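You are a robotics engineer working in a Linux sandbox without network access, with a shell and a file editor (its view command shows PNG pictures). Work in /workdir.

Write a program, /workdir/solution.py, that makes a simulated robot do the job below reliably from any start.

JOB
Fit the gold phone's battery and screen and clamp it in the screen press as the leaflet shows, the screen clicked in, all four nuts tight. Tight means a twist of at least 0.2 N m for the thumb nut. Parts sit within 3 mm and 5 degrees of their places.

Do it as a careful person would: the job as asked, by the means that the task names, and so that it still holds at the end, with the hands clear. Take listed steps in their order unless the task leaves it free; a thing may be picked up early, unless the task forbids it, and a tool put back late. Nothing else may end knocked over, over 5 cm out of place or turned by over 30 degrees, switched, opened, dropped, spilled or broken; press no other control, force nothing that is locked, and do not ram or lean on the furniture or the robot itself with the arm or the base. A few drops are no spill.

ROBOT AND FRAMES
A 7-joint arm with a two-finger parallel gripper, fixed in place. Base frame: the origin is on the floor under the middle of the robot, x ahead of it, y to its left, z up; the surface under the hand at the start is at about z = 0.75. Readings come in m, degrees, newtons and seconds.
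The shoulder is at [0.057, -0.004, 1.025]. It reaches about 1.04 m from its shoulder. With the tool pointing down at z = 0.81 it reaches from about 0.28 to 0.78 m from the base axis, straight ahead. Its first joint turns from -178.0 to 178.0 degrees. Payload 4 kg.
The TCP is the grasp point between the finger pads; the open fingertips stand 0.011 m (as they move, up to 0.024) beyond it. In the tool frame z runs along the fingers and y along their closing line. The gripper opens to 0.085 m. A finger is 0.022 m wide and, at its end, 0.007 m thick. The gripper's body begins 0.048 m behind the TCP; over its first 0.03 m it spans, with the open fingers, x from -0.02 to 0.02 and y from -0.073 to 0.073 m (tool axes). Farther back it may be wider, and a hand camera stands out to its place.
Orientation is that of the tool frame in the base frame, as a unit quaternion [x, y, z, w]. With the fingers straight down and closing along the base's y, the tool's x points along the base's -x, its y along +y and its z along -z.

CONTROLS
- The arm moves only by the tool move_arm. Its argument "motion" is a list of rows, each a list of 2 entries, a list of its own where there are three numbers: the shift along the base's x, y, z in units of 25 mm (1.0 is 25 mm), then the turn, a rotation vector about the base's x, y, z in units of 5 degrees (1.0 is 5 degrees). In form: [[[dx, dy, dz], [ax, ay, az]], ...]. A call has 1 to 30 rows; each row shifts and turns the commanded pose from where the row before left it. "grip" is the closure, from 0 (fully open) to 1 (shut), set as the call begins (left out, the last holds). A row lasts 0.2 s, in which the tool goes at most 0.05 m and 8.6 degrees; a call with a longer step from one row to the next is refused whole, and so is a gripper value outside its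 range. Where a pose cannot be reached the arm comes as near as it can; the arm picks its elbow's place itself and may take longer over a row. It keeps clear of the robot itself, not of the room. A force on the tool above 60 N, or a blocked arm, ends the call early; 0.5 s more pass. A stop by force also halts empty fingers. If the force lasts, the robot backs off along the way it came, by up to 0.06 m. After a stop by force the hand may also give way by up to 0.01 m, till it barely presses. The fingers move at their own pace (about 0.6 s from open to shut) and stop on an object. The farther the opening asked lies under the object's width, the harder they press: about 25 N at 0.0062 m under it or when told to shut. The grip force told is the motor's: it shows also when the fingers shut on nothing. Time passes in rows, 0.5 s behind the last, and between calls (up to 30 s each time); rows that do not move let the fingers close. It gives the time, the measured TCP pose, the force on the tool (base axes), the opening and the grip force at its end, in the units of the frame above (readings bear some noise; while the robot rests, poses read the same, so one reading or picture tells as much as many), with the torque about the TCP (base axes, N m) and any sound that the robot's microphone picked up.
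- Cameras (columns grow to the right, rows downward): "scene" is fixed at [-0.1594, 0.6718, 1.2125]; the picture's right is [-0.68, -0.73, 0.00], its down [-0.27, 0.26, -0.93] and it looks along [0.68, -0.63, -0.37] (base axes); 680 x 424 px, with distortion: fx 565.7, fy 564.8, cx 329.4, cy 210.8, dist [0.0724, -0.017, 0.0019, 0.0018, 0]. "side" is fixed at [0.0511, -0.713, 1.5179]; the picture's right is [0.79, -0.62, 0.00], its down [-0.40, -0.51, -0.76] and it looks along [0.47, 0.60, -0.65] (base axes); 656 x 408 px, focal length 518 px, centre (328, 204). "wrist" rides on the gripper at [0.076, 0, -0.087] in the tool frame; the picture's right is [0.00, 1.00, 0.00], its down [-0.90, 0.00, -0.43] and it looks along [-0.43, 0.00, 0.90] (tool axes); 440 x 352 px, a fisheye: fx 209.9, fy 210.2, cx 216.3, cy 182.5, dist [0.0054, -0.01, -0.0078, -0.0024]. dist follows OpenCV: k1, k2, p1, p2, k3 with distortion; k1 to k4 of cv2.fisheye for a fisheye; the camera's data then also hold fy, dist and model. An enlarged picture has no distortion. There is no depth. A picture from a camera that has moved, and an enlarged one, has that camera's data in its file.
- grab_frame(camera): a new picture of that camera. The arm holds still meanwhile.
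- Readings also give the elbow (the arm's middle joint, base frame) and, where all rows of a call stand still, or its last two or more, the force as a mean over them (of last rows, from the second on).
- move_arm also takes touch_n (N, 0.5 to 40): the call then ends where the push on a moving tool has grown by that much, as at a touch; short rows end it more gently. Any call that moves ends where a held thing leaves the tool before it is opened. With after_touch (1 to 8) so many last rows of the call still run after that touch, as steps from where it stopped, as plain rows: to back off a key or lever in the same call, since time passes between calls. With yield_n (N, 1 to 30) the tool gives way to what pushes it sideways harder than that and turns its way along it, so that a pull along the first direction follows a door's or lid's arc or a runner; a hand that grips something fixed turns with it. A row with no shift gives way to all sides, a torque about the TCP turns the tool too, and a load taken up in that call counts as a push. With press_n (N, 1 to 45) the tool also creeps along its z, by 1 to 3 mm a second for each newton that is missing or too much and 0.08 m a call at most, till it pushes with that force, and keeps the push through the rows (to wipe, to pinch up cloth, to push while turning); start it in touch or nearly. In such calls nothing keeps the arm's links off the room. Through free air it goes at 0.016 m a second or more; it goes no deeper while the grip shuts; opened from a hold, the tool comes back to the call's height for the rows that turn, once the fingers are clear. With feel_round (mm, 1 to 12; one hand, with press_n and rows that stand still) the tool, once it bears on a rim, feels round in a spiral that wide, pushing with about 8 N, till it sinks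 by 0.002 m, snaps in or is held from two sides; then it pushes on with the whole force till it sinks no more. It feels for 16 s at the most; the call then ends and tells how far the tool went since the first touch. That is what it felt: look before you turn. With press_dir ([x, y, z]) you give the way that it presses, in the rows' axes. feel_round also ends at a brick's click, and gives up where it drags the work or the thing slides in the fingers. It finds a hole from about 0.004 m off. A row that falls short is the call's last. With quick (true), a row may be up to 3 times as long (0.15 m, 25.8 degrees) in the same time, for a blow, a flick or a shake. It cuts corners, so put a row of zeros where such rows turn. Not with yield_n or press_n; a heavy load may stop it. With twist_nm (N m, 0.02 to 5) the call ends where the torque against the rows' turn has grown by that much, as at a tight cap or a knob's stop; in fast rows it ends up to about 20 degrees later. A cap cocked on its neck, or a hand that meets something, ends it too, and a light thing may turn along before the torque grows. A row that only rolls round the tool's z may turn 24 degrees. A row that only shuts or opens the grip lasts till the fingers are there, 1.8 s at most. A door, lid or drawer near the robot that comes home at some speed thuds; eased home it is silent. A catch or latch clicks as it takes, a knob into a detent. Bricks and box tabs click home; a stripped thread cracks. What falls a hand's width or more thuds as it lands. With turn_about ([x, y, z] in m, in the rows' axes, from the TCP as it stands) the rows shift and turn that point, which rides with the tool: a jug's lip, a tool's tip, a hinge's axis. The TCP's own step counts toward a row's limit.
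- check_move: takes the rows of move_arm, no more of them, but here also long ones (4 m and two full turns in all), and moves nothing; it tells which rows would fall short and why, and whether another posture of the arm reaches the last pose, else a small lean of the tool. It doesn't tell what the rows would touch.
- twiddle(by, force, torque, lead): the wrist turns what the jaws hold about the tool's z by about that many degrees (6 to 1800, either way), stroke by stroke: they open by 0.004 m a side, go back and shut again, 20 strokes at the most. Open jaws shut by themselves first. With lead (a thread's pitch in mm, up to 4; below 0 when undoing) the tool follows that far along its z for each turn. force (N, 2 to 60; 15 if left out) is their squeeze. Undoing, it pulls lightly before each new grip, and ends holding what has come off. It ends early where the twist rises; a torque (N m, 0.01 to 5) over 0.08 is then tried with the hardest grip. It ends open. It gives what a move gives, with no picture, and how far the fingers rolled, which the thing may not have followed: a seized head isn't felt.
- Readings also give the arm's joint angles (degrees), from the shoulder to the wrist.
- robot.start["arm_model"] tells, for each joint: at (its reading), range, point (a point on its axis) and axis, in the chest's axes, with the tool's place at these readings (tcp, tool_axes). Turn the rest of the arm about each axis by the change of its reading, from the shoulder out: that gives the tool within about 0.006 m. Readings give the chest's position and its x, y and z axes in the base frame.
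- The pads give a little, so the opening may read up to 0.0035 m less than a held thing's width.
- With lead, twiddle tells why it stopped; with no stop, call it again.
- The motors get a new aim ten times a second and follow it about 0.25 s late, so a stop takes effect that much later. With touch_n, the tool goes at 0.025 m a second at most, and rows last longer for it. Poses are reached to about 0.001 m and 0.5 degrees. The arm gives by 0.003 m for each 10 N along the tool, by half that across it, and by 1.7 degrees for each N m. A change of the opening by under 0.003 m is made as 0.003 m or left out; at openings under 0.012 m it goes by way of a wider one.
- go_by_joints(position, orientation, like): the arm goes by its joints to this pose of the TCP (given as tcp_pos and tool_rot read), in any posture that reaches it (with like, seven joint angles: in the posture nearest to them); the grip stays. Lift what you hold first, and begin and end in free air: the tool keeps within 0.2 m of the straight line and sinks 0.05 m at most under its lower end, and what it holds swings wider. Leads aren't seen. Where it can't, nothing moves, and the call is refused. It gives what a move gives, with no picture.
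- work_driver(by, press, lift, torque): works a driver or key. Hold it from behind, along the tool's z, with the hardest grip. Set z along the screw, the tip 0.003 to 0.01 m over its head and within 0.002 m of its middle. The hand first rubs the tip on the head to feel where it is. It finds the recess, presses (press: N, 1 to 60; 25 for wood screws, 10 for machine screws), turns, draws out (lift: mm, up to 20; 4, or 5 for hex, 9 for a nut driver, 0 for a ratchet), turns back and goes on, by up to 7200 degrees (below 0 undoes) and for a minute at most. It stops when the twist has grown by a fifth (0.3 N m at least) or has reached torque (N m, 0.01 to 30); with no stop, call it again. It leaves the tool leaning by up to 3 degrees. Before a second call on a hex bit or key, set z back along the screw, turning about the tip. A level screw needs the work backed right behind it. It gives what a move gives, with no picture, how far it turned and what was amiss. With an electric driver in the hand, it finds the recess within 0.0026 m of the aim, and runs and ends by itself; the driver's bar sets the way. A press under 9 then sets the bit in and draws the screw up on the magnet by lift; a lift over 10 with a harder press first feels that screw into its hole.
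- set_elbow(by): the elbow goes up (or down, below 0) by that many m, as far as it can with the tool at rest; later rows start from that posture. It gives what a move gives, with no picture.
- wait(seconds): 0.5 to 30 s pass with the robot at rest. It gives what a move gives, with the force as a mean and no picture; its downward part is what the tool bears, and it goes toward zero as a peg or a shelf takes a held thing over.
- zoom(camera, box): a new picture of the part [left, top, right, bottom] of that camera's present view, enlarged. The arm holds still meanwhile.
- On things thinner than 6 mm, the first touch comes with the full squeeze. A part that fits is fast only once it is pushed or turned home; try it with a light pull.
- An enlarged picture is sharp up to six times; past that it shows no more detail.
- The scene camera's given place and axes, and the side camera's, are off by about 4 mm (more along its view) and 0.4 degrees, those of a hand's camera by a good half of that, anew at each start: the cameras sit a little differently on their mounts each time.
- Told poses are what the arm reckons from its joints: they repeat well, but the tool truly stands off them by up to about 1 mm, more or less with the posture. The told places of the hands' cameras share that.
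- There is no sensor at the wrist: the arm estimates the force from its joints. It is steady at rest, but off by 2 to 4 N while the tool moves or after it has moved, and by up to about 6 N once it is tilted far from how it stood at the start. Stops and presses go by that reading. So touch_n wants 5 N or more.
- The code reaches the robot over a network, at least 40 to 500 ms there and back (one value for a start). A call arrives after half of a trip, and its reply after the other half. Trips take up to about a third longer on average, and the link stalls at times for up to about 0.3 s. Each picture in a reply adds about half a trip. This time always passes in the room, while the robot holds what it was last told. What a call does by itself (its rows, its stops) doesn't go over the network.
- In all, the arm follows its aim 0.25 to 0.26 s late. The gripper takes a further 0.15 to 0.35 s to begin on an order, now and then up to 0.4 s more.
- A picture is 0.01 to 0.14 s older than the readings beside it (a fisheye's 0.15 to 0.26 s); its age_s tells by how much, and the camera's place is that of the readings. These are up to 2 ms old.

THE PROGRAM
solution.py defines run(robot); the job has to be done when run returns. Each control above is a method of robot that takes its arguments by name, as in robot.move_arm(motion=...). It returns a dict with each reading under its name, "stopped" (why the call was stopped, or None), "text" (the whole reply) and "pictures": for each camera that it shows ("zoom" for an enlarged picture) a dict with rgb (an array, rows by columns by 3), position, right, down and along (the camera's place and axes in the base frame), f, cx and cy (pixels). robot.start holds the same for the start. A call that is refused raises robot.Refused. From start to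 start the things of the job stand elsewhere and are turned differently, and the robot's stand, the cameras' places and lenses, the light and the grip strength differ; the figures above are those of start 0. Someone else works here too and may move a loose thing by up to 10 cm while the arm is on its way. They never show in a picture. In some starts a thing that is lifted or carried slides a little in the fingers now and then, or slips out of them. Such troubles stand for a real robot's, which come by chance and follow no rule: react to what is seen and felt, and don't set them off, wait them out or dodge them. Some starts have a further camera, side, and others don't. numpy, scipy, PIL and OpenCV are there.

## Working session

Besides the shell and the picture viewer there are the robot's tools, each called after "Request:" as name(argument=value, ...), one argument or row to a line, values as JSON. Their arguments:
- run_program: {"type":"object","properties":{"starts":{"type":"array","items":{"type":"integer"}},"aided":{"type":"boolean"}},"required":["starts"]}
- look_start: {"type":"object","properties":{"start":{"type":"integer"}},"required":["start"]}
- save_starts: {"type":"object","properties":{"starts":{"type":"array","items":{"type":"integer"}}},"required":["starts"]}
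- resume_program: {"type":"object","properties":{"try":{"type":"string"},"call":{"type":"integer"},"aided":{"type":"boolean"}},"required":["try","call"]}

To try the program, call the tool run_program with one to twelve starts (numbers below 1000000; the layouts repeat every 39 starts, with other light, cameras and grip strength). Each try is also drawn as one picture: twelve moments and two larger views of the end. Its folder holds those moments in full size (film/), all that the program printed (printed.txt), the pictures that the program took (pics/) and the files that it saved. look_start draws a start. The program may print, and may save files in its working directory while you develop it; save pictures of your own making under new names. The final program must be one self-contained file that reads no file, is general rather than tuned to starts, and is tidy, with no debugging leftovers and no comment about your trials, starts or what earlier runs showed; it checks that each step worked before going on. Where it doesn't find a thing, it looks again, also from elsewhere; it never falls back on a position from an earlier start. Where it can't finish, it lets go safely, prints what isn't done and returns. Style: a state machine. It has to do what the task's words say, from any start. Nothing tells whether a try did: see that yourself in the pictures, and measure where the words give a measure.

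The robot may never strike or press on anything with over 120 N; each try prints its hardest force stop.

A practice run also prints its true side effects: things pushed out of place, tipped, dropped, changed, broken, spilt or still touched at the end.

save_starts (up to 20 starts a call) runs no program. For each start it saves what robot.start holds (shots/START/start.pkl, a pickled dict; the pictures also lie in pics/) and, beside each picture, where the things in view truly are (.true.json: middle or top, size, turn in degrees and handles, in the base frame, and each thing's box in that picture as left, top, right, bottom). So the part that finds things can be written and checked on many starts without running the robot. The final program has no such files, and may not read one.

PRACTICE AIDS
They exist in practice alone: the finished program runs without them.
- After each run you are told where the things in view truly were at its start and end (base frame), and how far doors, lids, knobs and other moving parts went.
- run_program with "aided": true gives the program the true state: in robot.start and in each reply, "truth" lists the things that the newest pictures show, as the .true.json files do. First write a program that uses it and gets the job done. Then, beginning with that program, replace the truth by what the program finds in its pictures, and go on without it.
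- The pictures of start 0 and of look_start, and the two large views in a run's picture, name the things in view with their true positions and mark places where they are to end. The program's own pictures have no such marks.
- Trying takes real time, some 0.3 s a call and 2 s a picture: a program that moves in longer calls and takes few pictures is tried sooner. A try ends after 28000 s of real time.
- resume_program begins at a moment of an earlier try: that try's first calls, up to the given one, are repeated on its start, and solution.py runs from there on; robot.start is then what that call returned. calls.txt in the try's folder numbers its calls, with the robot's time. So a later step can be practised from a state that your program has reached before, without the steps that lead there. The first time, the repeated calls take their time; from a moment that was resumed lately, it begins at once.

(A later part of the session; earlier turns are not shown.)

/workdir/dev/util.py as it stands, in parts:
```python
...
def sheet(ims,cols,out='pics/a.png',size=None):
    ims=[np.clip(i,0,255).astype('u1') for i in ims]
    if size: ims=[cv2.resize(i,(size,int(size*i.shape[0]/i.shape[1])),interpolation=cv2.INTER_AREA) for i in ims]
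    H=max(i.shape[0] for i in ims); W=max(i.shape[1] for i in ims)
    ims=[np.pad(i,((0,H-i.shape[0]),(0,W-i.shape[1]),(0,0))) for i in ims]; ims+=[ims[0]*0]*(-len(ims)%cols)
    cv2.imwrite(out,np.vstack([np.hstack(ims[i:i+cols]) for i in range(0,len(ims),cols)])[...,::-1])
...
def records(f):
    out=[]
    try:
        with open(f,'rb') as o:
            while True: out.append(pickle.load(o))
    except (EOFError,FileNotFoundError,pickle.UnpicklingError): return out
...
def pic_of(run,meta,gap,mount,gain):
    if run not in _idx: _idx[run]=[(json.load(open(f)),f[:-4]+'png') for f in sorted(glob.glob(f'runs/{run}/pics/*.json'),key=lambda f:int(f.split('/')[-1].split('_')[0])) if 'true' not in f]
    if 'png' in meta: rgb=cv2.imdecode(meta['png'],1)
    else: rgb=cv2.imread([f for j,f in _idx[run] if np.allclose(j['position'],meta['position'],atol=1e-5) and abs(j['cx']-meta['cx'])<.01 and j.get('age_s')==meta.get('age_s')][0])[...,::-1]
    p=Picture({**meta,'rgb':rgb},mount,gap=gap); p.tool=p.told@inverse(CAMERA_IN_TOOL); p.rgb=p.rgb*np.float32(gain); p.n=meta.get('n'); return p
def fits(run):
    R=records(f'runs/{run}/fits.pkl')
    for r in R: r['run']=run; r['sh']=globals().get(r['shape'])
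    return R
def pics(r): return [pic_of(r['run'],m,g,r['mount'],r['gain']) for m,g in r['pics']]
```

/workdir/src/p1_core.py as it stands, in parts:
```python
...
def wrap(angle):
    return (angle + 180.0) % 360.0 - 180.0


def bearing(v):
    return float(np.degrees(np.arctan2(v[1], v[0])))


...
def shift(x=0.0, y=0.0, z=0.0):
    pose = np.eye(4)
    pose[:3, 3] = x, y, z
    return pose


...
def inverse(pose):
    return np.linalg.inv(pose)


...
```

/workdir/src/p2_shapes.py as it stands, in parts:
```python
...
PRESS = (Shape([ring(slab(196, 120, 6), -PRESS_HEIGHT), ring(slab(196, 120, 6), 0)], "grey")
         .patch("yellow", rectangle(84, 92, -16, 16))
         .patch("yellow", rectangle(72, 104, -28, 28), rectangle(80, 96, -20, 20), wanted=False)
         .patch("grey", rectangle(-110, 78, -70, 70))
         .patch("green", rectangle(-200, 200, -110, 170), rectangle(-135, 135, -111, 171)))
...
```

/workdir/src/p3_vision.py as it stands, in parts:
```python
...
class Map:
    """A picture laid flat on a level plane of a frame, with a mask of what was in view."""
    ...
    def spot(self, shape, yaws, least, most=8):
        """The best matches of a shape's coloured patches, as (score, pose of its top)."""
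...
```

```bash
cd /workdir && cat src/p3_vision.py
```

```text
# ---------------------------------------------------------------- finding things

MAP_STEP = 2.0


class Map:
    """A picture laid flat on a level plane of a frame, with a mask of what was in view."""

    def __init__(self, picture, frame, bounds, blockers=(), step=MAP_STEP):
        self.frame, self.step = frame, step
        self.local = grid(np.arange(bounds[0], bounds[1], step), np.arange(bounds[2], bounds[3], step))
        points = apply(frame, self.local)
        pixels = picture.project(points)
        self.rgb = picture.sample(pixels)
        self.seen = picture.contains(pixels) & (unit(picture.eye - points)[..., 2] > 0.45)
        solids = [*blockers, *hand_solids(picture.tool, picture.gap)]
        self.seen[self.seen] = ~hidden(points[self.seen], picture.eye, solids, 2.0)

    def _patch_kernel(self, outline, hole, yaw):
        half = int(np.linalg.norm(outline, axis=1).max() / self.step) + 1
        fine = np.zeros((4 * (2 * half + 1),) * 2, np.float32)
        for polygon, value in ((outline, 1.0), (hole, 0.0)):
            if polygon is not None:
                corners = (polygon @ turn(z=yaw)[:2, :2].T / self.step + half + 0.5) * 4 - 0.5
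                cv2.fillPoly(fine, [np.round(corners).astype(np.int32)], value)
        kernel = cv2.resize(fine, None, fx=0.25, fy=0.25, interpolation=cv2.INTER_AREA)
        return kernel / kernel.sum()

    def spot(self, shape, yaws, least, most=8):
        """The best matches of a shape's coloured patches, as (score, pose of its top)."""
        seen = self.seen.astype(np.float32)
        layers = {colour: np.dstack([likeness(self.rgb, colour) * seen, seen]) for colour, *_ in shape.patches}
        best, best_yaw = np.zeros_like(seen), np.zeros_like(seen)
        for yaw in yaws:
            score = seen.copy()
            for colour, outline, hole, wanted in shape.patches:
                sums = cv2.filter2D(layers[colour], -1, self._patch_kernel(outline, hole, yaw),
                                    borderType=cv2.BORDER_CONSTANT)
                share = sums[..., 0] / np.maximum(sums[..., 1], 0.8 if wanted else 0.05)
                score *= share if wanted else (1 - share) ** 2
            best_yaw[score > best] = yaw
            best = np.maximum(best, score)
        best = cv2.GaussianBlur(best, (0, 0), 1.0)
        found = []
        while len(found) < most and best.max() >= least:
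            index = np.unravel_index(best.argmax(), best.shape)
            pose = level_pose(*self.local[index], best_yaw[index])
            found.append((float(best[index]), self.frame @ pose))
            near = np.abs(apply(inverse(pose), self.local))[..., :2] < shape.size[:2] * 0.6 + 6
            best[near.all(-1)] = 0
        return found


# ---------------------------------------------------------------- measuring things

PROFILE = np.arange(-20.0, 21.0)


class Fit:
    """A measured pose, the share of the shape's edges that agree with it, and the share that was in view."""

    def __init__(self, pose, support, in_view):
        self.pose, self.support, self.in_view = pose, support, in_view


def visible_edges(shape, pose, picture, blockers):
    """Indices of the edge points in view, and the share of them that nothing else hides."""
    points, _, face, other_face = shape.edges.transpose(1, 0, 2)
    eye = apply(inverse(pose), picture.eye)
    sight = unit(eye - points)
    front, other_front = (face * sight).sum(1) > 0, (other_face * sight).sum(1) > 0
    sharp = ((face * other_face).sum(1) < 0.8) & (shape.size[2] > 10)
    index = np.flatnonzero(np.where(shape.marks != 0, front, (front != other_front) | (front & sharp)))
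    index = index[(shape.marks[index] != 0) | ~hidden(points[index], eye, shape.solids, -0.3)]
    world = apply(pose, points[index])
    clear = picture.contains(picture.project(world), 5) & ~hidden(world, picture.eye, blockers, 0.7)
    return index[clear], clear.mean()


def match_edges(shape, pose, picture, index, reach):
    """Searches across each edge point for the picture's edge.

    Gives, in the shape's axes, the points, the directions of search, how far off the edges
    were found, how clear they were, and which of them are mere creases."""
    points, along, face, other_face = shape.edges[index].transpose(1, 0, 2)
    rays = apply(inverse(pose), picture.eye) - points
    across = unit(np.cross(rays, along))
    tone = shape.marks[index]
    marked = tone != 0
    bulge = (across * (other_face + face * ~marked[:, None])).sum(1)
    across *= np.where(bulge < 0, -1, 1)[:, None]
    outline = ((face * rays).sum(1) * (other_face * rays).sum(1) <= 0) & ~marked
    rounded = outline & ((face * other_face).sum(1) < 0.5)
    points = points - across * (shape.fillet * (np.abs(bulge) - 1) * rounded)[:, None]
    step = max(reach / 14, 0.5 * norm(rays.mean(0)) / picture.focal[0])
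    colours = picture.colours(apply(pose, points[:, None] + across[:, None] * (PROFILE * step)[:, None]))
    slope = ndimage.gaussian_filter1d(colours, 1.5, axis=1, order=1, mode="nearest")
    change = np.linalg.norm(slope, axis=-1)
    contrast = change / (ndimage.uniform_filter1d(colours.mean(-1), 9, axis=1) + 30)
    own = likeness(colours, shape.colour)
    inside, outside = np.maximum(np.roll(own, 2, 1), np.roll(own, 4, 1)), np.roll(own, -4, 1)
    beyond = np.where(outline[:, None], 1 - (0.25 if COLOURS[shape.colour][0] is ANY else 0.7) * outside, outside)
    gate = np.where(marked[:, None], slope.sum(-1) * tone[:, None] < 0, (0.1 + 0.9 * inside) * beyond)
    peaks = (change >= np.roll(change, 1, 1)) & (change > np.roll(change, -1, 1)) & (np.abs(PROFILE) <= 15)
    clarity = peaks * gate * contrast ** 2 / (contrast ** 2 + 0.025 ** 2)
    best = (clarity * contrast ** 0.25 * np.exp(-0.5 * (PROFILE * step / reach) ** 2)).argmax(1).clip(1, 39)
    rows = np.arange(len(best))
    fine = peak_offset(*(change[rows, best + k] for k in (-1, 0, 1))).clip(-1, 1)
    return points, across, (PROFILE[best] + fine) * step, clarity[rows, best], ~outline & ~marked


def fit_edges(shape, pose, pictures, spread, reaches=(4, 2.5, 1.5, 0.8, 0.6), blockers=(), anchor=None):
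    """Moves a pose till the shape's edges lie on those of the pictures.

    The spread tells how far it may plausibly shift and turn from the anchor, in the shape's axes."""
    anchor = pose if anchor is None else anchor
    prior = (0.5 / np.asarray(spread, float)) ** 2
    screens = [[*blockers, *hand_solids(p.tool, p.gap)] for p in pictures]
    for reach in reaches:
        views = [visible_edges(shape, pose, p, solids) for p, solids in zip(pictures, screens)]
        matches = [match_edges(shape, pose, p, index, reach) for p, (index, _) in zip(pictures, views)
                   if len(index) > 10]
        if not matches:
            return Fit(pose, 0.0, 0.0)
        points, across, offset, clarity, crease = (np.concatenate(column) for column in zip(*matches))
        lever = np.c_[across, np.radians(np.cross(points, across))]
        away = inverse(anchor) @ pose
        away = np.r_[away[:3, 3], turn_vector(away)]
        step = np.zeros(6)
        for scale in (1.0, 0.6, 0.35, 0.25):
            weight = clarity * np.where(crease, 0.3, 1) / (1 + ((offset - lever @ step) / (scale * reach)) ** 2) ** 2
            step = np.linalg.solve(lever.T @ (lever * weight[:, None]) + np.diag(prior),
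                                   lever.T @ (weight * offset) - prior * away)
        pose = nudged(pose, step)
    agrees = np.minimum(clarity * 2.5, 1) * np.exp(-((offset - lever @ step) / (0.5 * reaches[-1] + 0.35)) ** 2)
    return Fit(pose, float(agrees[~crease].mean()), float(np.mean([share for _, share in views])))


def best_fit(shape, guesses, pictures, spread, blockers=(), anchor=None):
    """Tries each guess roughly, then refines the most promising ones."""
    rough = [fit_edges(shape, guess, pictures, spread, (7, 5, 3, 1.5), blockers, anchor) for guess in guesses]
    rough.sort(key=lambda fit: -fit.support * min(1.0, 2 * fit.in_view))
    fine = [fit_edges(shape, fit.pose, pictures, spread, (2.5, 1.5, 0.8, 0.6), blockers, anchor)
            for fit in rough[:3]]
    return max(fine, key=lambda fit: fit.support * min(1.0, 2 * fit.in_view))


def find_screw(picture, press, screw, reach):
    """The pixel of the dark cross of one of the press's screws, or None."""
    step = 0.25
    offsets = span(reach + 4, step)
    points = apply(press, grid(offsets + screw[0], offsets + screw[1], screw[2]))
    middle = apply(press, [screw])
    if (not picture.contains(picture.project(middle), 8).all()
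            or hidden(middle, picture.eye, hand_solids(picture.tool, picture.gap), 4.0).any()):
        return None
    grey = cv2.GaussianBlur(picture.colours(points).mean(-1), (0, 0), 1.2)
    dark = cv2.morphologyEx(grey, cv2.MORPH_BLACKHAT, cv2.getStructuringElement(cv2.MORPH_ELLIPSE, (15, 15)))
    dark = cv2.GaussianBlur(dark, (0, 0), 5.5)
    yy, xx, xy = (ndimage.gaussian_filter(dark, 1.0, order=order) for order in ((2, 0), (0, 2), (1, 1)))
    roundness = -(xx + yy) / 2 - np.hypot((xx - yy) / 2, xy)
    allowed = (np.hypot(*np.meshgrid(offsets, offsets)) < reach) & (dark == ndimage.maximum_filter(dark, 5))
    row, column = np.unravel_index((roundness * allowed).argmax(), dark.shape)
    if not allowed[row, column] or dark[row, column] < 1.5:
        return None
    x = offsets[column] + step * peak_offset(*dark[row, column - 1:column + 2])
    y = offsets[row] + step * peak_offset(*dark[row - 1:row + 2, column])
    return picture.project(apply(press, screw + (x, y, 0)))


def calibrate(pictures, press):
    """Finds the press's pose and the hand camera's true mount from the screws in several views.

    Gives both, and how many sightings of screws agree with them."""
    def unpack(values):
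        return nudged(np.eye(4), values[:6]), nudged(press, [*values[6:9], 0, 0, values[9]])

    def misses(values):
        mount, pose = unpack(values)
        for picture in pictures:
            picture.set_mount(mount)
        return np.array([(pixel - picture.project(apply(pose, screw))) * 180 / picture.focal[0]
                         for picture, screw, pixel in sightings]).reshape(-1, 2)

    spread = np.array([3, 3, 4, 0.3, 0.3, 0.3, 20, 20, 0.4, 10])
    values = np.zeros(10)
    for reach, scales in ((9, (2.0, 0.5)), (4, (0.5, 0.25)), (2, (0.2,))):
        sightings = [(p, screw, find_screw(p, unpack(values)[1], screw, reach)) for p in pictures for screw in SCREWS]
        sightings = [s for s in sightings if s[2] is not None]
        for scale in scales:
            for _ in range(3):
                weight = 1 / np.sqrt(1 + (np.linalg.norm(misses(values), axis=1, keepdims=True) / scale) ** 2)
                values = least_squares(lambda v: np.r_[(misses(v) * weight).ravel(), 0.12 * v / spread], values).x
        agreeing = int((np.linalg.norm(misses(values), axis=1) < 0.5).sum())
    return *unpack(values), agreeing
```

```bash
cd /workdir && cat src/p4_arm.py src/p5_plan.py
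```

```text
# ---------------------------------------------------------------- the arm

SHOULDER = np.array([60.0, 0.0, 1025.0])
UPPER_ARM, FOREARM, WRIST_TO_TCP = 421.0, 314.0, 309.5
GIVE = 0.5  # mm by which the tool stays behind its aim for each newton of push
STILL = [[0, 0, 0], [0, 0, 0]]


def azimuth(point):
    return bearing(point - SHOULDER)


def tool_pose(point, heading, lean=(0, 0, 0)):
    """The tool pointing down with its camera toward a heading, then leant by a level rotation vector."""
    return shift(*point) @ turn(*lean) @ turn(z=heading) @ turn(x=180)


def lean_toward(direction, angle):
    """The rotation vector that swings the fingertips toward a bearing."""
    return turn(z=direction)[:3, 1] * -angle


def attitude(tool, roll=0.0):
    """The heading and the lean of a tool pose, with the wrist's roll taken nearest to a given one."""
    lean = swing(-UP, tool[:3, 2])
    near = azimuth(tool[:3, 3]) + roll
    return near + wrap(bearing((turn(*-lean) @ tool)[:3, 0]) - near), lean


def wrist_roll(tool):
    return attitude(tool)[0] - azimuth(tool[:3, 3])


def wrist_of(tool):
    """The wrist's place as seen from the shoulder."""
    return tool[:3, 3] - WRIST_TO_TCP * tool[:3, 2] - SHOULDER


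def reachable(tool):
    """Whether the arm takes a pose with its elbow up and its joints away from their ends."""
    wrist = wrist_of(tool)
    distance = norm(wrist)
    if not 250 < distance < UPPER_ARM + FOREARM - 12:
        return False
    bend = np.degrees(np.arccos((distance ** 2 + FOREARM ** 2 - UPPER_ARM ** 2) / (2 * distance * FOREARM)))
    pitch = np.degrees(np.arctan2(tool[:2, 2] @ unit(wrist[:2]), -tool[2, 2]))
    wrist_bend = 180 - angle_between(wrist, UP) - bend - pitch
    return 8 < wrist_bend < 108 and abs(wrist_roll(tool)) < 148 - 0.4 * angle_between(tool[:3, 2], -UP)


def poses_between(start, goal, step, turn_step, roll=0.0):
    """Evenly spaced tool poses up to the goal, which keep the wrist's roll within its range."""
    (heading, lean), (goal_heading, goal_lean) = attitude(start, roll), attitude(goal)
    way = goal[:3, 3] - start[:3, 3]
    count = int(max(norm(way) / step, (abs(goal_heading - heading) + norm(goal_lean - lean)) / turn_step)) + 1
    return [tool_pose(start[:3, 3] + t * way, heading + t * (goal_heading - heading), lean + t * (goal_lean - lean))
            for t in np.arange(1, count + 1) / count]


class Arm:
    """The robot's controls in terms of poses. The aim is the pose last commanded."""

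    def __init__(self, robot):
        self.robot = robot
        self.mount, self.gain = np.eye(4), np.ones(3, np.float32)
        self.reading = robot.wait(seconds=0.5)
        self.lens = Picture(robot.grab_frame(camera="wrist")["pictures"]["wrist"])
        self.aim = self.lens.told @ inverse(CAMERA_IN_TOOL)
        self.bias = np.array(self.reading["tcp_pos"]) * 1000 - self.aim[:3, 3]
        self.free_moves = 0
        self.heard = ""

    @property
    def tool(self):
        pose = shift(*np.array(self.reading["tcp_pos"]) * 1000 - self.bias)
        pose[:3, :3] = Rotation.from_quat(self.reading["tool_rot"]).as_matrix()
        return pose

    @property
    def gap(self):
        return self.reading["finger_gap"] * 1000

    @property
    def force(self):
        return np.array(self.reading["wrist_force"])

    def call(self, control, **arguments):
        """Runs a control that gives readings, and tells why it stopped early, if it did."""
        try:
            self.reading = getattr(self.robot, control)(**arguments)
        except self.robot.Refused as refusal:
            raise Trouble(f"{control} was refused: {refusal}") from None
        self.heard += self.reading["text"]
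        return self.reading["stopped"]

    def take_aim_from_tool(self):
        self.aim, self.free_moves = self.tool, 0

    def rows_through(self, goals, step):
        rows, roll = [], self.reading["joint angles"][6]
        for goal in goals:
            for pose in poses_between(self.aim, goal, step, 8.0, roll):
                rows.append([((pose[:3, 3] - self.aim[:3, 3]) / 25).tolist(),
                             (turn_vector(pose @ inverse(self.aim)) / 5).tolist()])
                self.aim = pose
            roll = 0.0
        return rows

    def move(self, *goals, step=45.0):
        """Moves through free air and comes to rest."""
        rows = self.rows_through(goals, step) + [STILL]
        for first in range(0, len(rows), 30):
            stopped = self.call("move_arm", motion=rows[first:first + 30])
            if stopped:
                self.take_aim_from_tool()
                raise Trouble(f"a move was stopped: {stopped}")
        miss = inverse(self.aim) @ self.tool
        self.free_moves += 1
        self.aim = nudged(self.aim, np.r_[miss[:3, 3], turn_vector(miss)] / min(self.free_moves, 4))
        if "out of reach" in self.reading["text"] and norm(miss[:3, 3]) + norm(turn_vector(miss)) > 4:
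            self.take_aim_from_tool()
            raise Trouble("a pose was out of reach")

    def align(self, goal, tolerance=0.3):
        """Hops over a pose till the tool rests level with it, for the joints stick in very small moves."""
        self.move(goal, step=12)
        for attempt in range(8):
            self.settle()
            miss = (self.tool - goal)[:2, 3]
            if norm(miss) < tolerance + 0.03 * attempt:
                return
            self.aim = shift(*(self.tool - self.aim)[:2, 3] / 2) @ self.aim
            self.move(raised(goal, 4), raised(goal, 4), goal)

    def feel(self, goal, force=6.0, step=2.0):
        """Moves slowly toward a pose. Tells whether a touch ended the move."""
        step = max(step, norm(goal[:3, 3] - self.aim[:3, 3]) / 29)
        touched = bool(self.call("move_arm", motion=self.rows_through([goal], step), touch_n=force))
        if touched:
            self.take_aim_from_tool()
        return touched

    def press(self, force, seconds=1.0, **options):
        """Pushes along the fingers."""
        stopped = self.call("move_arm", motion=[STILL] * round(seconds / 0.2), press_n=force, **options)
        self.take_aim_from_tool()
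        return stopped

    def load(self, force, unloaded):
        """Makes the push straight down and this strong, given the force that is read in free air."""
        inward = unit((SHOULDER - self.tool[:3, 3]) * (1, 1, 0))
        for _ in range(6):
            excess = self.force - unloaded - force * UP
            if abs(excess[2]) < 2.0 and norm(excess[:2]) < 3.5:
                break
            step = GIVE * (excess * (0.6, 0.6, 1) - inward * excess[2] * 0.3)
            self.call("move_arm", motion=[[(step / 50).tolist(), [0, 0, 0]]] * 2 + [STILL] * 2)
        self.take_aim_from_tool()

    def grip(self, gap):
        self.call("move_arm", motion=[STILL], grip=float(np.clip(1 - gap / OPEN, 0, 1)))

    def unwind(self, goal):
        """Goes to a pose in free air by the joints, into the posture with the elbow up."""
        self.call("go_by_joints", position=(goal[:3, 3] / 1000).tolist(),
                  orientation=Rotation.from_matrix(goal[:3, :3]).as_quat().tolist(),
                  like=[azimuth(goal[:3, 3]), 15, 0, 100, 0, 65, wrist_roll(goal)])
        self.take_aim_from_tool()

    def raise_elbow(self):
        if abs(self.reading["joint angles"][2]) > 35:
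            self.call("set_elbow", by=0.3)

    def picture_of(self, data):
        picture = Picture(data, self.mount, gap=self.gap)
        picture.tool = picture.told @ inverse(CAMERA_IN_TOOL)
        picture.rgb *= self.gain
        return picture

    def settle(self):
        """Waits till the tool rests, since a picture is older than the pose told with it."""
        for _ in range(4):
            before = self.tool
            self.call("wait", seconds=0.5)
            if norm(self.tool[:3, 3] - before[:3, 3]) < 0.15:
                return

    def look(self):
        self.settle()
        return self.picture_of(self.robot.grab_frame(camera="wrist")["pictures"]["wrist"])

    def zoom(self, points, margin=8.0):
        """An enlarged picture of the hand camera that shows some points with a margin round them."""
        self.settle()
        local = apply(inverse(self.tool @ CAMERA_IN_TOOL @ self.mount), points)
        pixels = self.lens.pixels_of(local)
        middle = (pixels.min(0) + pixels.max(0)) / 2
        half = np.ptp(pixels, axis=0).max() / 2 + margin * self.lens.focal[0] / norm(local.mean(0))
        size = self.lens.rgb.shape[1::-1]
        box = np.r_[np.clip(middle - half, 0, np.subtract(size, 40)), np.clip(middle + half, 40, size)]
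        return self.picture_of(self.robot.zoom(camera="wrist", box=[int(v) for v in box])["pictures"]["zoom"])


# ---------------------------------------------------------------- planning

TRAVEL_FLOOR = MAT_Z + 36.0
FREE_SPACE = 25.0
STANDOFF = 42.0


class Thing:
    """A part, loose on the bench or fitted."""

    def __init__(self, shape, pose):
        self.shape, self.pose = shape, pose

    @property
    def middle(self):
        return apply(self.pose, self.shape.middle)

    @property
    def corners(self):
        return apply(self.pose, self.shape.corners)

    @property
    def solids(self):
        return [planes @ inverse(self.pose) for planes in self.shape.solids]


class Bench:
    """Where the press and the parts are believed to be."""

    def __init__(self, press):
        self.press = press
        self.fixed = apply(press, fixed_points())
        self.loose, self.fitted = [], []

    def others(self, thing):
        return [other for other in self.loose + self.fitted if other is not thing]

    def obstacles(self, without=None):
        return np.vstack([self.fixed, *(apply(t.pose, t.shape.surface) for t in self.others(without))])

    def blockers(self, thing):
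        """The solids that may stand between a camera and a thing."""
        studs = [prism(circle(3.2, x, y, 8), 0, STUD_HEIGHT) for x, y in STUDS]
        near = [other for other in self.others(thing) if norm(other.middle - thing.middle) < 150]
        return ([planes @ inverse(self.press) for planes in (LEAFLET, *studs)]
                + [planes for other in near for planes in other.solids])


def box_of(shape):
    return np.c_[shape.corners.min(0), shape.corners.max(0)].reshape(1, 6)


def lowest(pose, boxes):
    """The height of the lowest corner of some boxes."""
    return float((boxes.reshape(-1, 3, 2) * pose[2, :3, None]).min(2).sum(1).min() + pose[2, 3])


def points_near(points, centre, radius):
    return points[np.linalg.norm(points - centre, axis=1) < radius]


def clearance(pose, boxes, points):
    """The distance from some boxes to the nearest of some points, up to FREE_SPACE."""
    local = apply(inverse(pose), points)
    low, high = boxes[:, 0::2], boxes[:, 1::2]
    near = local[((local > low.min(0) - FREE_SPACE) & (local < high.max(0) + FREE_SPACE)).all(1), None]
    outside = np.maximum(np.maximum(low - near, near - high), 0)
    return float(np.linalg.norm(outside, axis=-1).min(initial=FREE_SPACE))


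def backed(tool, distance=STANDOFF):
    return tool @ shift(z=-distance)


def plan_route(bench, start, goal, gap, held=None, in_tool=None):
    """Corner poses of a way on which the hand, and what it holds, keeps off everything."""
    points, hand = bench.obstacles(held), hand_boxes(gap)

    def room(tool):
        bodies = [(tool, hand)] + ([(tool @ in_tool, box_of(held.shape))] if held else [])
        return min(min(clearance(pose, boxes, points), lowest(pose, boxes) - TRAVEL_FLOOR + FREE_SPACE)
                   for pose, boxes in bodies)

    def ways():
        yield [goal]
        for detour, rise in itertools.product((0, 80, 160, 260), (0, 25, 50, 80, 120)):
            level = max(start[2, 3], goal[2, 3]) + rise
            first, last = (raised(pose, level - pose[2, 3]) for pose in (start, goal))
            aside = shift(*bench.press[:3, 1] * detour)
            if detour:
                yield [aside @ first, aside @ last, goal]
            yield [first, *([aside @ first, aside @ last] if detour else []), last, goal]

    ends = [(pose, room(pose) - 1.5) for pose in (start, goal)]

    def passable(tool):
        away = [norm(tool[:2, 3] - pose[:2, 3]) + norm(turn_vector(tool @ inverse(pose))) for pose, _ in ends]
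        needed = min(12.0, *(there + distance / 5 for (_, there), distance in zip(ends, away)))
        return room(tool) >= needed and norm(wrist_of(tool)) < UPPER_ARM + FOREARM - 2

    for way in ways():
        if all(passable(tool) for a, b in zip([start] + way, way) for tool in poses_between(a, b, 12, 8)):
            return way
    raise Trouble("there is no free way for the hand")


def camera_at(eye, heading, lean=(0, 0, 0)):
    """The tool pose that brings the hand camera to a point."""
    return tool_pose(eye, heading, lean) @ shift(*-CAMERA_IN_TOOL[:3, 3])


def plan_views(bench, thing, roll_now, offset=0.0):
    """Two tool poses from which the hand camera sees a thing closely, from well apart."""
    target, outward = thing.middle, azimuth(thing.middle)
    points, blockers = bench.obstacles(), bench.blockers(thing)
    outline = apply(thing.pose, ring(slab(*thing.shape.size[:2] + 6), thing.shape.height))
    outline = np.vstack([outline, (outline + np.roll(outline, 1, 0)) / 2, target + UP * thing.shape.height / 2])
    options = []
    for around, far, roll, lean in itertools.product(range(0, 360, 45), (0, 35, 70), (0, -45, 45, -90, 90), (0, 15, 30)):
        sight = (turn(z=outward + around + offset) @ turn(y=23))[:3, 2]
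        tool = camera_at(target + sight * (140 + 0.6 * thing.shape.radius + far), outward + roll,
                         lean_toward(outward, lean))
        off_axis = angle_between((tool @ CAMERA_IN_TOOL)[:3, 2], -sight)
        if off_axis < 42 - thing.shape.radius / 10 and reachable(tool):
            options.append((far + lean * 2 + abs(roll - roll_now) / 4 + off_axis / 4, sight, tool))
    chosen = []
    for _ in range(2):
        best = (np.inf, None, None)
        for cost, sight, tool in sorted(options, key=lambda option: option[0]):
            if cost >= best[0]:
                break
            if all(angle_between(sight, other) > 35 for _, other, _ in chosen):
                cost += 300 * hidden(outline, apply(tool, CAMERA_IN_TOOL[:3, 3]),
                                     blockers + hand_solids(tool, OPEN), 0.0).mean()
                if cost < best[0] and clearance(tool, hand_boxes(OPEN), points) > 14:
                    best = (cost, sight, tool)
        if best[1] is None:
            raise Trouble("a part cannot be seen closely")
        chosen.append(best)
    return [tool for _, _, tool in chosen]
```

```bash
cd /workdir && cat dev/spy.py dev/m1.py dev/mk.sh dev/all.py dev/util.py dev/zs.py; cat dev/m1d.py
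```

```text
# ---- dev only
import pickle, time, sys, traceback
np.set_printoptions(precision=2, suppress=True, linewidth=200)
LOG = []
def say(*a):
    with open('log.txt', 'a') as f: print(*a, file=f)
def pp(pose, frame=None):
    if frame is not None: pose = inverse(frame) @ pose
    e = Rotation.from_matrix(pose[:3, :3]).as_euler('xyz', degrees=True)
    return '(%.1f %.1f %.1f|%.1f %.1f %.1f)' % (*pose[:3, 3], *e)
class Spy:
    def __init__(s, robot): s.r = robot; s.start = robot.start; s.Refused = robot.Refused; s.n = 0; s.frame = None; s.bias = 0
    def __getattr__(s, name):
        def f(**k):
            s.n += 1
            try: r = getattr(s.r, name)(**k)
            except s.Refused as e:
                say(f'#{s.n} {name} REFUSED {e}'); raise
            for p in r.get('pictures', {}).values(): p['n'] = s.n
            s.truth = r.get('truth')
            with open('replies.pkl', 'ab') as o:
                pickle.dump((name, k, {**r, 'pictures': {c: {a: b for a, b in p.items() if a != 'rgb'} for c, p in r.get('pictures', {}).items()}}), o)
            a = {x: (len(y) if x == 'motion' else np.round(y, 2).tolist() if not isinstance(y, str) else y) for x, y in k.items() if x not in ('position', 'orientation', 'like')}
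            t = f'#{s.n} {name} ' + ' '.join(f'{x}={y}' for x, y in a.items())
            if 'tcp_pos' in r:
                tool = shift(*np.array(r['tcp_pos']) * 1000 - s.bias); tool[:3, :3] = Rotation.from_quat(r['tool_rot']).as_matrix()
                extra = [x for x in r['text'].split('\n') if not x.startswith(('clock', 'tcp_pos', 'tool_rot', 'wrist_', 'finger_gap', 'gripper_force', 'joint', 'elbow', 'chest', 'mean force', 'stopped in'))]
                t += f" t{r['clock']} {pp(tool @ turn(x=180), s.frame)} F{r['wrist_force']} Tz{r['wrist_torque'][2]} g{r['finger_gap']*1000:.1f}/{r['gripper_force']} q3={r['joint angles'][2]:.0f} q7={r['joint angles'][6]:.0f} {'STOP:' + str(r['stopped']).split('; the comm')[0].replace('the force on the tool changed by as much as was asked', 'TOUCH') if r['stopped'] else ''} {extra or ''}"
            say(t)
            return r
        return f
_pi = Picture.__init__
def _pinit(self, data, *a, **k):
    _pi(self, data, *a, **k); self.n = data.get('n'); self.meta = {x: y for x, y in data.items() if x != 'rgb'}
Picture.__init__ = _pinit
def shape_name(sh): return [k for k, v in globals().items() if v is sh and k.isupper()][0]
def keep(tag, shape, fit, pics, arm, blockers=(), **k):
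    with open('fits.pkl', 'ab') as o:
        pickle.dump(dict(tag=tag, shape=shape_name(shape), pose=fit.pose, support=fit.support, in_view=fit.in_view, pics=[(p.meta, p.gap) for p in pics], mount=arm.mount, gain=arm.gain, blockers=list(blockers), press=arm.robot.frame, **k), o)
NAMES={'silicone pad':PAD,'phone body':BODY,'slim battery':BATTERY,'pressure plate':PLATE,'rubber cushion':CUSHION,'phone screen':SCREEN,'corner stop':STOP,'thumb nut':NUT,'clamp bar':BAR}
class X: pass
def begin(robot):
    x=X(); x.robot=robot=Spy(robot); x.arm=arm=Arm(robot); robot.bias=arm.bias
    if STATE:
        S=pickle.loads(bytes.fromhex(STATE)); arm.mount,arm.gain=S['mount'],S['gain']; x.bench=Bench(S['press']); robot.frame=S['press']
        x.bench.loose=[Thing(globals()[n],p) for n,p in S['loose']]; x.bench.fitted=[Thing(globals()[n],p) for n,p in S['fitted']]
        return x
    T=robot.start['truth']; g={t['name']:np.array(t['centre'])*1000 for t in T}
    P=level_pose(*g['silicone pad'][:2],764,bearing(g['slim battery']-g['silicone pad']))@level_pose(78,-210,0,90)
    arm.unwind(tool_pose((450,0,1060),0,lean_toward(0,22))); arm.move(arm.aim)
    w=arm.look(); arm.gain=np.float32(128/np.median(w.colours(apply(P,grid(span(60,3),span(60,3)+150,-14))).reshape(-1,3),0))
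    az=azimuth(P[:3,3]); pics=[]
    for roll,ld,la,off in [(100,0,0,40),(90,0,25,0),(0,90,25,0),(-90,90,25,0),(-100,0,0,40),(-90,-90,25,80)]:
        t=camera_at(P[:3,3]+UP*230,az+roll,lean_toward(az+ld,la))@shift(off); arm.move(t); pics.append(arm.zoom(apply(P,SCREWS),18))
    arm.mount,P,n=calibrate(pics,P); say('cal',pp(arm.mount),pp(P),n); robot.frame=P
    x.bench=Bench(P)
    for t in T:
        sh=NAMES[t['name']]; x.bench.loose.append(Thing(sh,level_pose(*np.array(t['centre'])*1000-sh.middle,t['yaw']+(90 if sh is BAR else 180))))
    return x
def end(x):
    b=x.bench; open('state.hex','w').write(pickle.dumps(dict(mount=x.arm.mount,gain=x.arm.gain,press=b.press,loose=[(shape_name(t.shape),t.pose) for t in b.loose],fitted=[(shape_name(t.shape),t.pose) for t in b.fitted])).hex())
def go(x,goal,held=None,in_tool=None): x.arm.move(*plan_route(x.bench,x.arm.aim,goal,x.arm.gap,held,in_tool))
def measure(x,th,tag,yaws=(0,),spread=(10,10,3,1,1,10)):
    arm=x.arm; arm.grip(OPEN); arm.raise_elbow(); pics=[]
    for v in plan_views(x.bench,th,wrist_roll(arm.aim)): go(x,v); pics.append(arm.zoom(th.corners))
    bl=x.bench.blockers(th)
    f=best_fit(th.shape,[th.pose@turn(z=y) for y in yaws],pics,spread,bl); keep(tag,th.shape,f,pics,arm,bl)
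    say(tag,shape_name(th.shape),pp(f.pose,x.bench.press),'%.2f %.2f'%(f.support,f.in_view)); return f.pose
def szoom(x,pt,half,cam='scene'):
    if not hasattr(x,cam): setattr(x,cam,Picture(x.robot.grab_frame(camera=cam)['pictures'][cam]))
    K=getattr(x,cam); u,v=K.project(pt); h=half/norm(pt-K.eye)*K.focal[0]
    x.robot.zoom(camera=cam,box=[int(u-h*1.6),int(v-h),int(u+h*1.6),int(v+h)])
def pick(x,th,target,point,across,width,squeeze=0):
    arm=x.arm
    Gs=[tool_pose(point,across+s)@shift(z=-tip_length(width)) for s in (90,-90)]
    G=min(Gs,key=lambda G:abs(wrist_roll(th.pose@G))+(500 if abs(wrist_roll(target@G))>140 else 0))
    arm.grip(width+14); go(x,backed(th.pose@G)); arm.move(th.pose@G,step=12); arm.grip(squeeze and width-squeeze)
    in_tool=inverse(arm.tool)@th.pose; say('expected',pp(G@in_tool))
    def see(tag):
        p=arm.zoom(apply(arm.tool@in_tool,th.shape.corners)); f=fit_edges(th.shape,p.tool@in_tool,[p],(3,3,3,3,3,3)); keep(tag,th.shape,f,[p],arm,expected=p.tool@in_tool)
        say(tag,pp(G@inverse(p.tool)@f.pose),'%.2f %.2f'%(f.support,f.in_view))
        f=fit_edges(th.shape,p.tool@in_tool,[p],(3,3,.02,.02,.02,3)); say(tag,pp(G@inverse(p.tool)@f.pose),'%.2f %.2f'%(f.support,f.in_view))
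        return inverse(p.tool)@f.pose
    arm.move(raised(arm.aim,45),step=15)
    hover=raised(target@G,x.bench.press[2,3]+(60 if th.shape is not STOP else 30)-target[2,3]); go(x,hover,th,in_tool)
    m=see('held'); it=inverse(G); it[0,3]=m[0,3]; it[2,3]=in_tool[2,3]
    x.bench.loose.remove(th); x.bench.fitted.append(th); th.pose=target
    say('seat tool',pp(target@inverse(it)@turn(x=180),x.bench.press))
    return target@inverse(it)
#!/bin/bash
# usage: mk.sh script [state.hex]
cd /workdir; (cat src/p[1-5]*.py dev/spy.py; echo "STATE='$( [ -n "$2" ] && cat $2)'"; cat dev/m1.py $1) > solution.py; python -m py_compile solution.py
import glob as _g
for _f in sorted(_g.glob('/workdir/src/p*.py'))+['/workdir/dev/util.py']: exec(compile(open(_f).read(),_f,'exec'))
import pickle,json,glob,sys,time
np.set_printoptions(precision=2,suppress=True,linewidth=200)
def truth(s):
    T={}
    for f in glob.glob(f'shots/{s}/pics/*.true.json'):
        for t in json.load(open(f))['things']: T[(t['name'],tuple(t['centre']))]=t
    T=list(T.values()); g={t['name']:np.array(t['centre'])*1000 for t in T}
    yaw=bearing(g['slim battery']-g['silicone pad'])
    return T,level_pose(*g['silicone pad'][:2],764,yaw)@level_pose(80,-210,0,90)
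def tool_of(read):
    tool=shift(*np.array(read['tcp_pos'])*1000); tool[:3,:3]=Rotation.from_quat(read['tool_rot']).as_matrix(); return tool
def sheet(ims,cols,out='pics/a.png',size=None):
    ims=[np.clip(i,0,255).astype('u1') for i in ims]
    if size: ims=[cv2.resize(i,(size,int(size*i.shape[0]/i.shape[1])),interpolation=cv2.INTER_AREA) for i in ims]
    H=max(i.shape[0] for i in ims); W=max(i.shape[1] for i in ims)
    ims=[np.pad(i,((0,H-i.shape[0]),(0,W-i.shape[1]),(0,0))) for i in ims]; ims+=[ims[0]*0]*(-len(ims)%cols)
    cv2.imwrite(out,np.vstack([np.hstack(ims[i:i+cols]) for i in range(0,len(ims),cols)])[...,::-1])
def overlay(shape,fit,p,text='',blockers=()):
    im=np.clip(255*(np.clip(p.rgb,0,255)/255)**.8,0,255).astype('u1').copy()
    idx,_=visible_edges(shape,fit.pose,p,[*blockers,*hand_solids(p.tool,p.gap)])
    for u in p.project(apply(fit.pose,shape.edges[idx,0])): cv2.circle(im,(int(round(u[0])),int(round(u[1]))),1,(0,255,255),-1)
    cv2.putText(im,f'{text} {fit.support:.2f} {fit.in_view:.2f}',(4,18),0,.6,(255,255,0),2); return im
def records(f):
    out=[]
    try:
        with open(f,'rb') as o:
            while True: out.append(pickle.load(o))
    except (EOFError,FileNotFoundError,pickle.UnpicklingError): return out
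_idx={}
def pic_of(run,meta,gap,mount,gain):
    if run not in _idx: _idx[run]=[(json.load(open(f)),f[:-4]+'png') for f in sorted(glob.glob(f'runs/{run}/pics/*.json'),key=lambda f:int(f.split('/')[-1].split('_')[0])) if 'true' not in f]
    if 'png' in meta: rgb=cv2.imdecode(meta['png'],1)
    else: rgb=cv2.imread([f for j,f in _idx[run] if np.allclose(j['position'],meta['position'],atol=1e-5) and abs(j['cx']-meta['cx'])<.01 and j.get('age_s')==meta.get('age_s')][0])[...,::-1]
    p=Picture({**meta,'rgb':rgb},mount,gap=gap); p.tool=p.told@inverse(CAMERA_IN_TOOL); p.rgb=p.rgb*np.float32(gain); p.n=meta.get('n'); return p
def fits(run):
    R=records(f'runs/{run}/fits.pkl')
    for r in R: r['run']=run; r['sh']=globals().get(r['shape'])
    return R
def pics(r): return [pic_of(r['run'],m,g,r['mount'],r['gain']) for m,g in r['pics']]
# usage: zs.py run cols size n...
exec(open('dev/all.py').read())
run=sys.argv[1]; rep=records(f'runs/{run}/replies.pkl'); ims=[]
by={p['n']:p for _,_,r in rep for p in r['pictures'].values()}
for a in sys.argv[4:]:
    lo,hi=(a.split('-')*2)[:2]
    for n in range(int(lo),int(hi)+1):
        if n in by:
            im=np.clip(pic_of(run,by[n],0,np.eye(4),1).rgb,0,255); im=(255*(im/255)**.8).astype('u1').copy(); cv2.putText(im,str(n),(4,18),0,.6,(255,255,0),2); ims.append(im)
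sheet(ims,int(sys.argv[2]),size=int(sys.argv[3]))
def run(robot):
    X0=(0.4568,0.4222,0.3875,0.5399,0.4883,0.3922); which=int(np.argmin(np.abs(np.array(X0)-robot.start['tcp_pos'][0])))
    x=begin(robot); arm=x.arm; b=x.bench; P=b.press
    body,th=[[t for t in b.loose if t.shape is sh][0] for sh in (BODY,SCREEN)]
    for t in (body,th): t.pose=measure(x,t,'loose',spread=(10,10,3,.1,.1,10)); t.pose=level_pose(*t.pose[:2,3],761,bearing(t.pose[:3,0]))
    target=body.pose@shift(*[(0,0),(0,-.6),(0,1.0),(0,-1.3),(1.2,0),(0,1.8)][which],7.5); sh=SCREEN
    seat=pick(x,th,target,(0,0,[-2,-2,-2,-3,-1,-3][which]),90,55,3)
    x.robot.frame=b.press=body.pose
    arm.align(raised(seat,6),0.2); arm.feel(raised(seat,-6),6,1.0); arm.zoom(th.corners); arm.grip(61); arm.move(raised(arm.aim,60))
    measure(x,th,'fitted',spread=(5,5,3,3,3,5))
    arm.grip(24); t=tool_pose(apply(target,(0,0,sh.height+23.9)),bearing(-P[:3,1]))
    go(x,raised(t,30)); arm.move(raised(t,5),step=15); arm.settle(); f0=arm.force; arm.heard=''; arm.feel(raised(t,-8),6,1.0)
    for k in range(2):
        for f in (8,12,16,20,24,28):
            arm.load(f,f0); say('load',f,arm.force-f0,pp(arm.tool@turn(x=180),b.press),'snap' in arm.heard)
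            if 'snap' in arm.heard: break
        arm.load(3,f0)
        if 'snap' in arm.heard or k: break
        goal=arm.tool[:3,3]+(body.pose-target)[:3,3]*(1,1,0)
        for i in range(12):
            e=(goal-arm.tool[:3,3])*(1,1,0); say('rub',e,arm.force-f0)
            if norm(e)<.3: break
            arm.call('move_arm',motion=[[(unit(e)*.7/25).tolist(),[0,0,0]],STILL])
    arm.load(1,f0); arm.move(raised(arm.aim,60)); measure(x,th,'pressed',spread=(5,5,3,3,3,5))
```

View /workdir/start0/pics/000_scene.png

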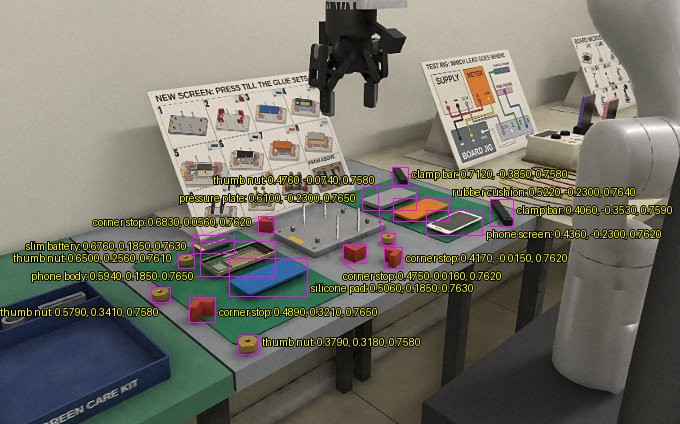

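```bash
cd /workdir && ls runs | tr '\n' ' ' && cat > dev/s1.py <<'E'
exec(open('dev/all.py').read())
ims=[]
for run in sorted(glob.glob('runs/014_start*')):
    run=run.split('/')[1]
    if '.' in run: continue
    rep=records(f'runs/{run}/replies.pkl'); F=fits(run)[0]
    metas=[p for n,_,r in rep if n=='grab_frame' for c,p in r['pictures'].items() if c=='wrist']
    p=pic_of(run,metas[1],85,np.eye(4),1)
    t=time.time()
    m=Map(p,shift(z=764),(250,950,-600,450),step=3.0)
    f=m.spot(PRESS,range(0,360,6),0.01,3)
    print(run,[(round(s,2),(inverse(F['press'])@q)[:2,3].round(1),round(wrap(bearing(q[:3,0])-bearing(F['press'][:3,0])))) for s,q in f],round(time.time()-t,1))
    ims.append(p.rgb)
print([q.rgb.shape for q in pics(F)])
sheet(ims,3)
E
rm -f pics/a.png; python dev/s1.py
```

```text
002_start0 003_start0 004_start0 005_start0 005_start1 005_start4 006_start0 007_start0 008_start0 009_start0 010_start0 011_start0 012_start0 012_start1 012_start2 012_start3 013_start0 013_start1 013_start2 013_start3 014_start0 014_start1 014_start2 014_start3 014_start4 014_start5 014_start0 [(0.42, array([-1.7,  0.8]), 0), (0.17, array([34.3, 90.8]), 168), (0.14, array([ 325.3, -143.2]), 120)] 1.9
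014_start1 [(0.36, array([ 2.4, -1.6]), 0), (0.17, array([  5.5, -79.6]), 0), (0.15, array([ 320.5, -130.4]), 156)] 1.9
014_start2 [(0.35, array([0.2, 1.9]), 0), (0.21, array([ 210. , -208.3]), 36), (0.16, array([ 150.1, -100.3]), 6)] 1.8
014_start3 [(0.38, array([-0.4,  0.4]), 0), (0.24, array([-15.4, -83.6]), -12), (0.2, array([ 290.6, -164.5]), 48)] 1.9
014_start4 [(0.39, array([-1.3,  0.1]), 0), (0.22, array([ 289.5, -213.2]), 90), (0.19, array([ 211.5, -174.2]), 36)] 1.9
014_start5 [(0.42, array([-0.5, -6.9]), 6), (0.3, array([ 276. , -243.4]), 42), (0.18, array([ 257.8, -153.4]), -18)] 1.9
[(440, 440, 3), (440, 440, 3)]
```

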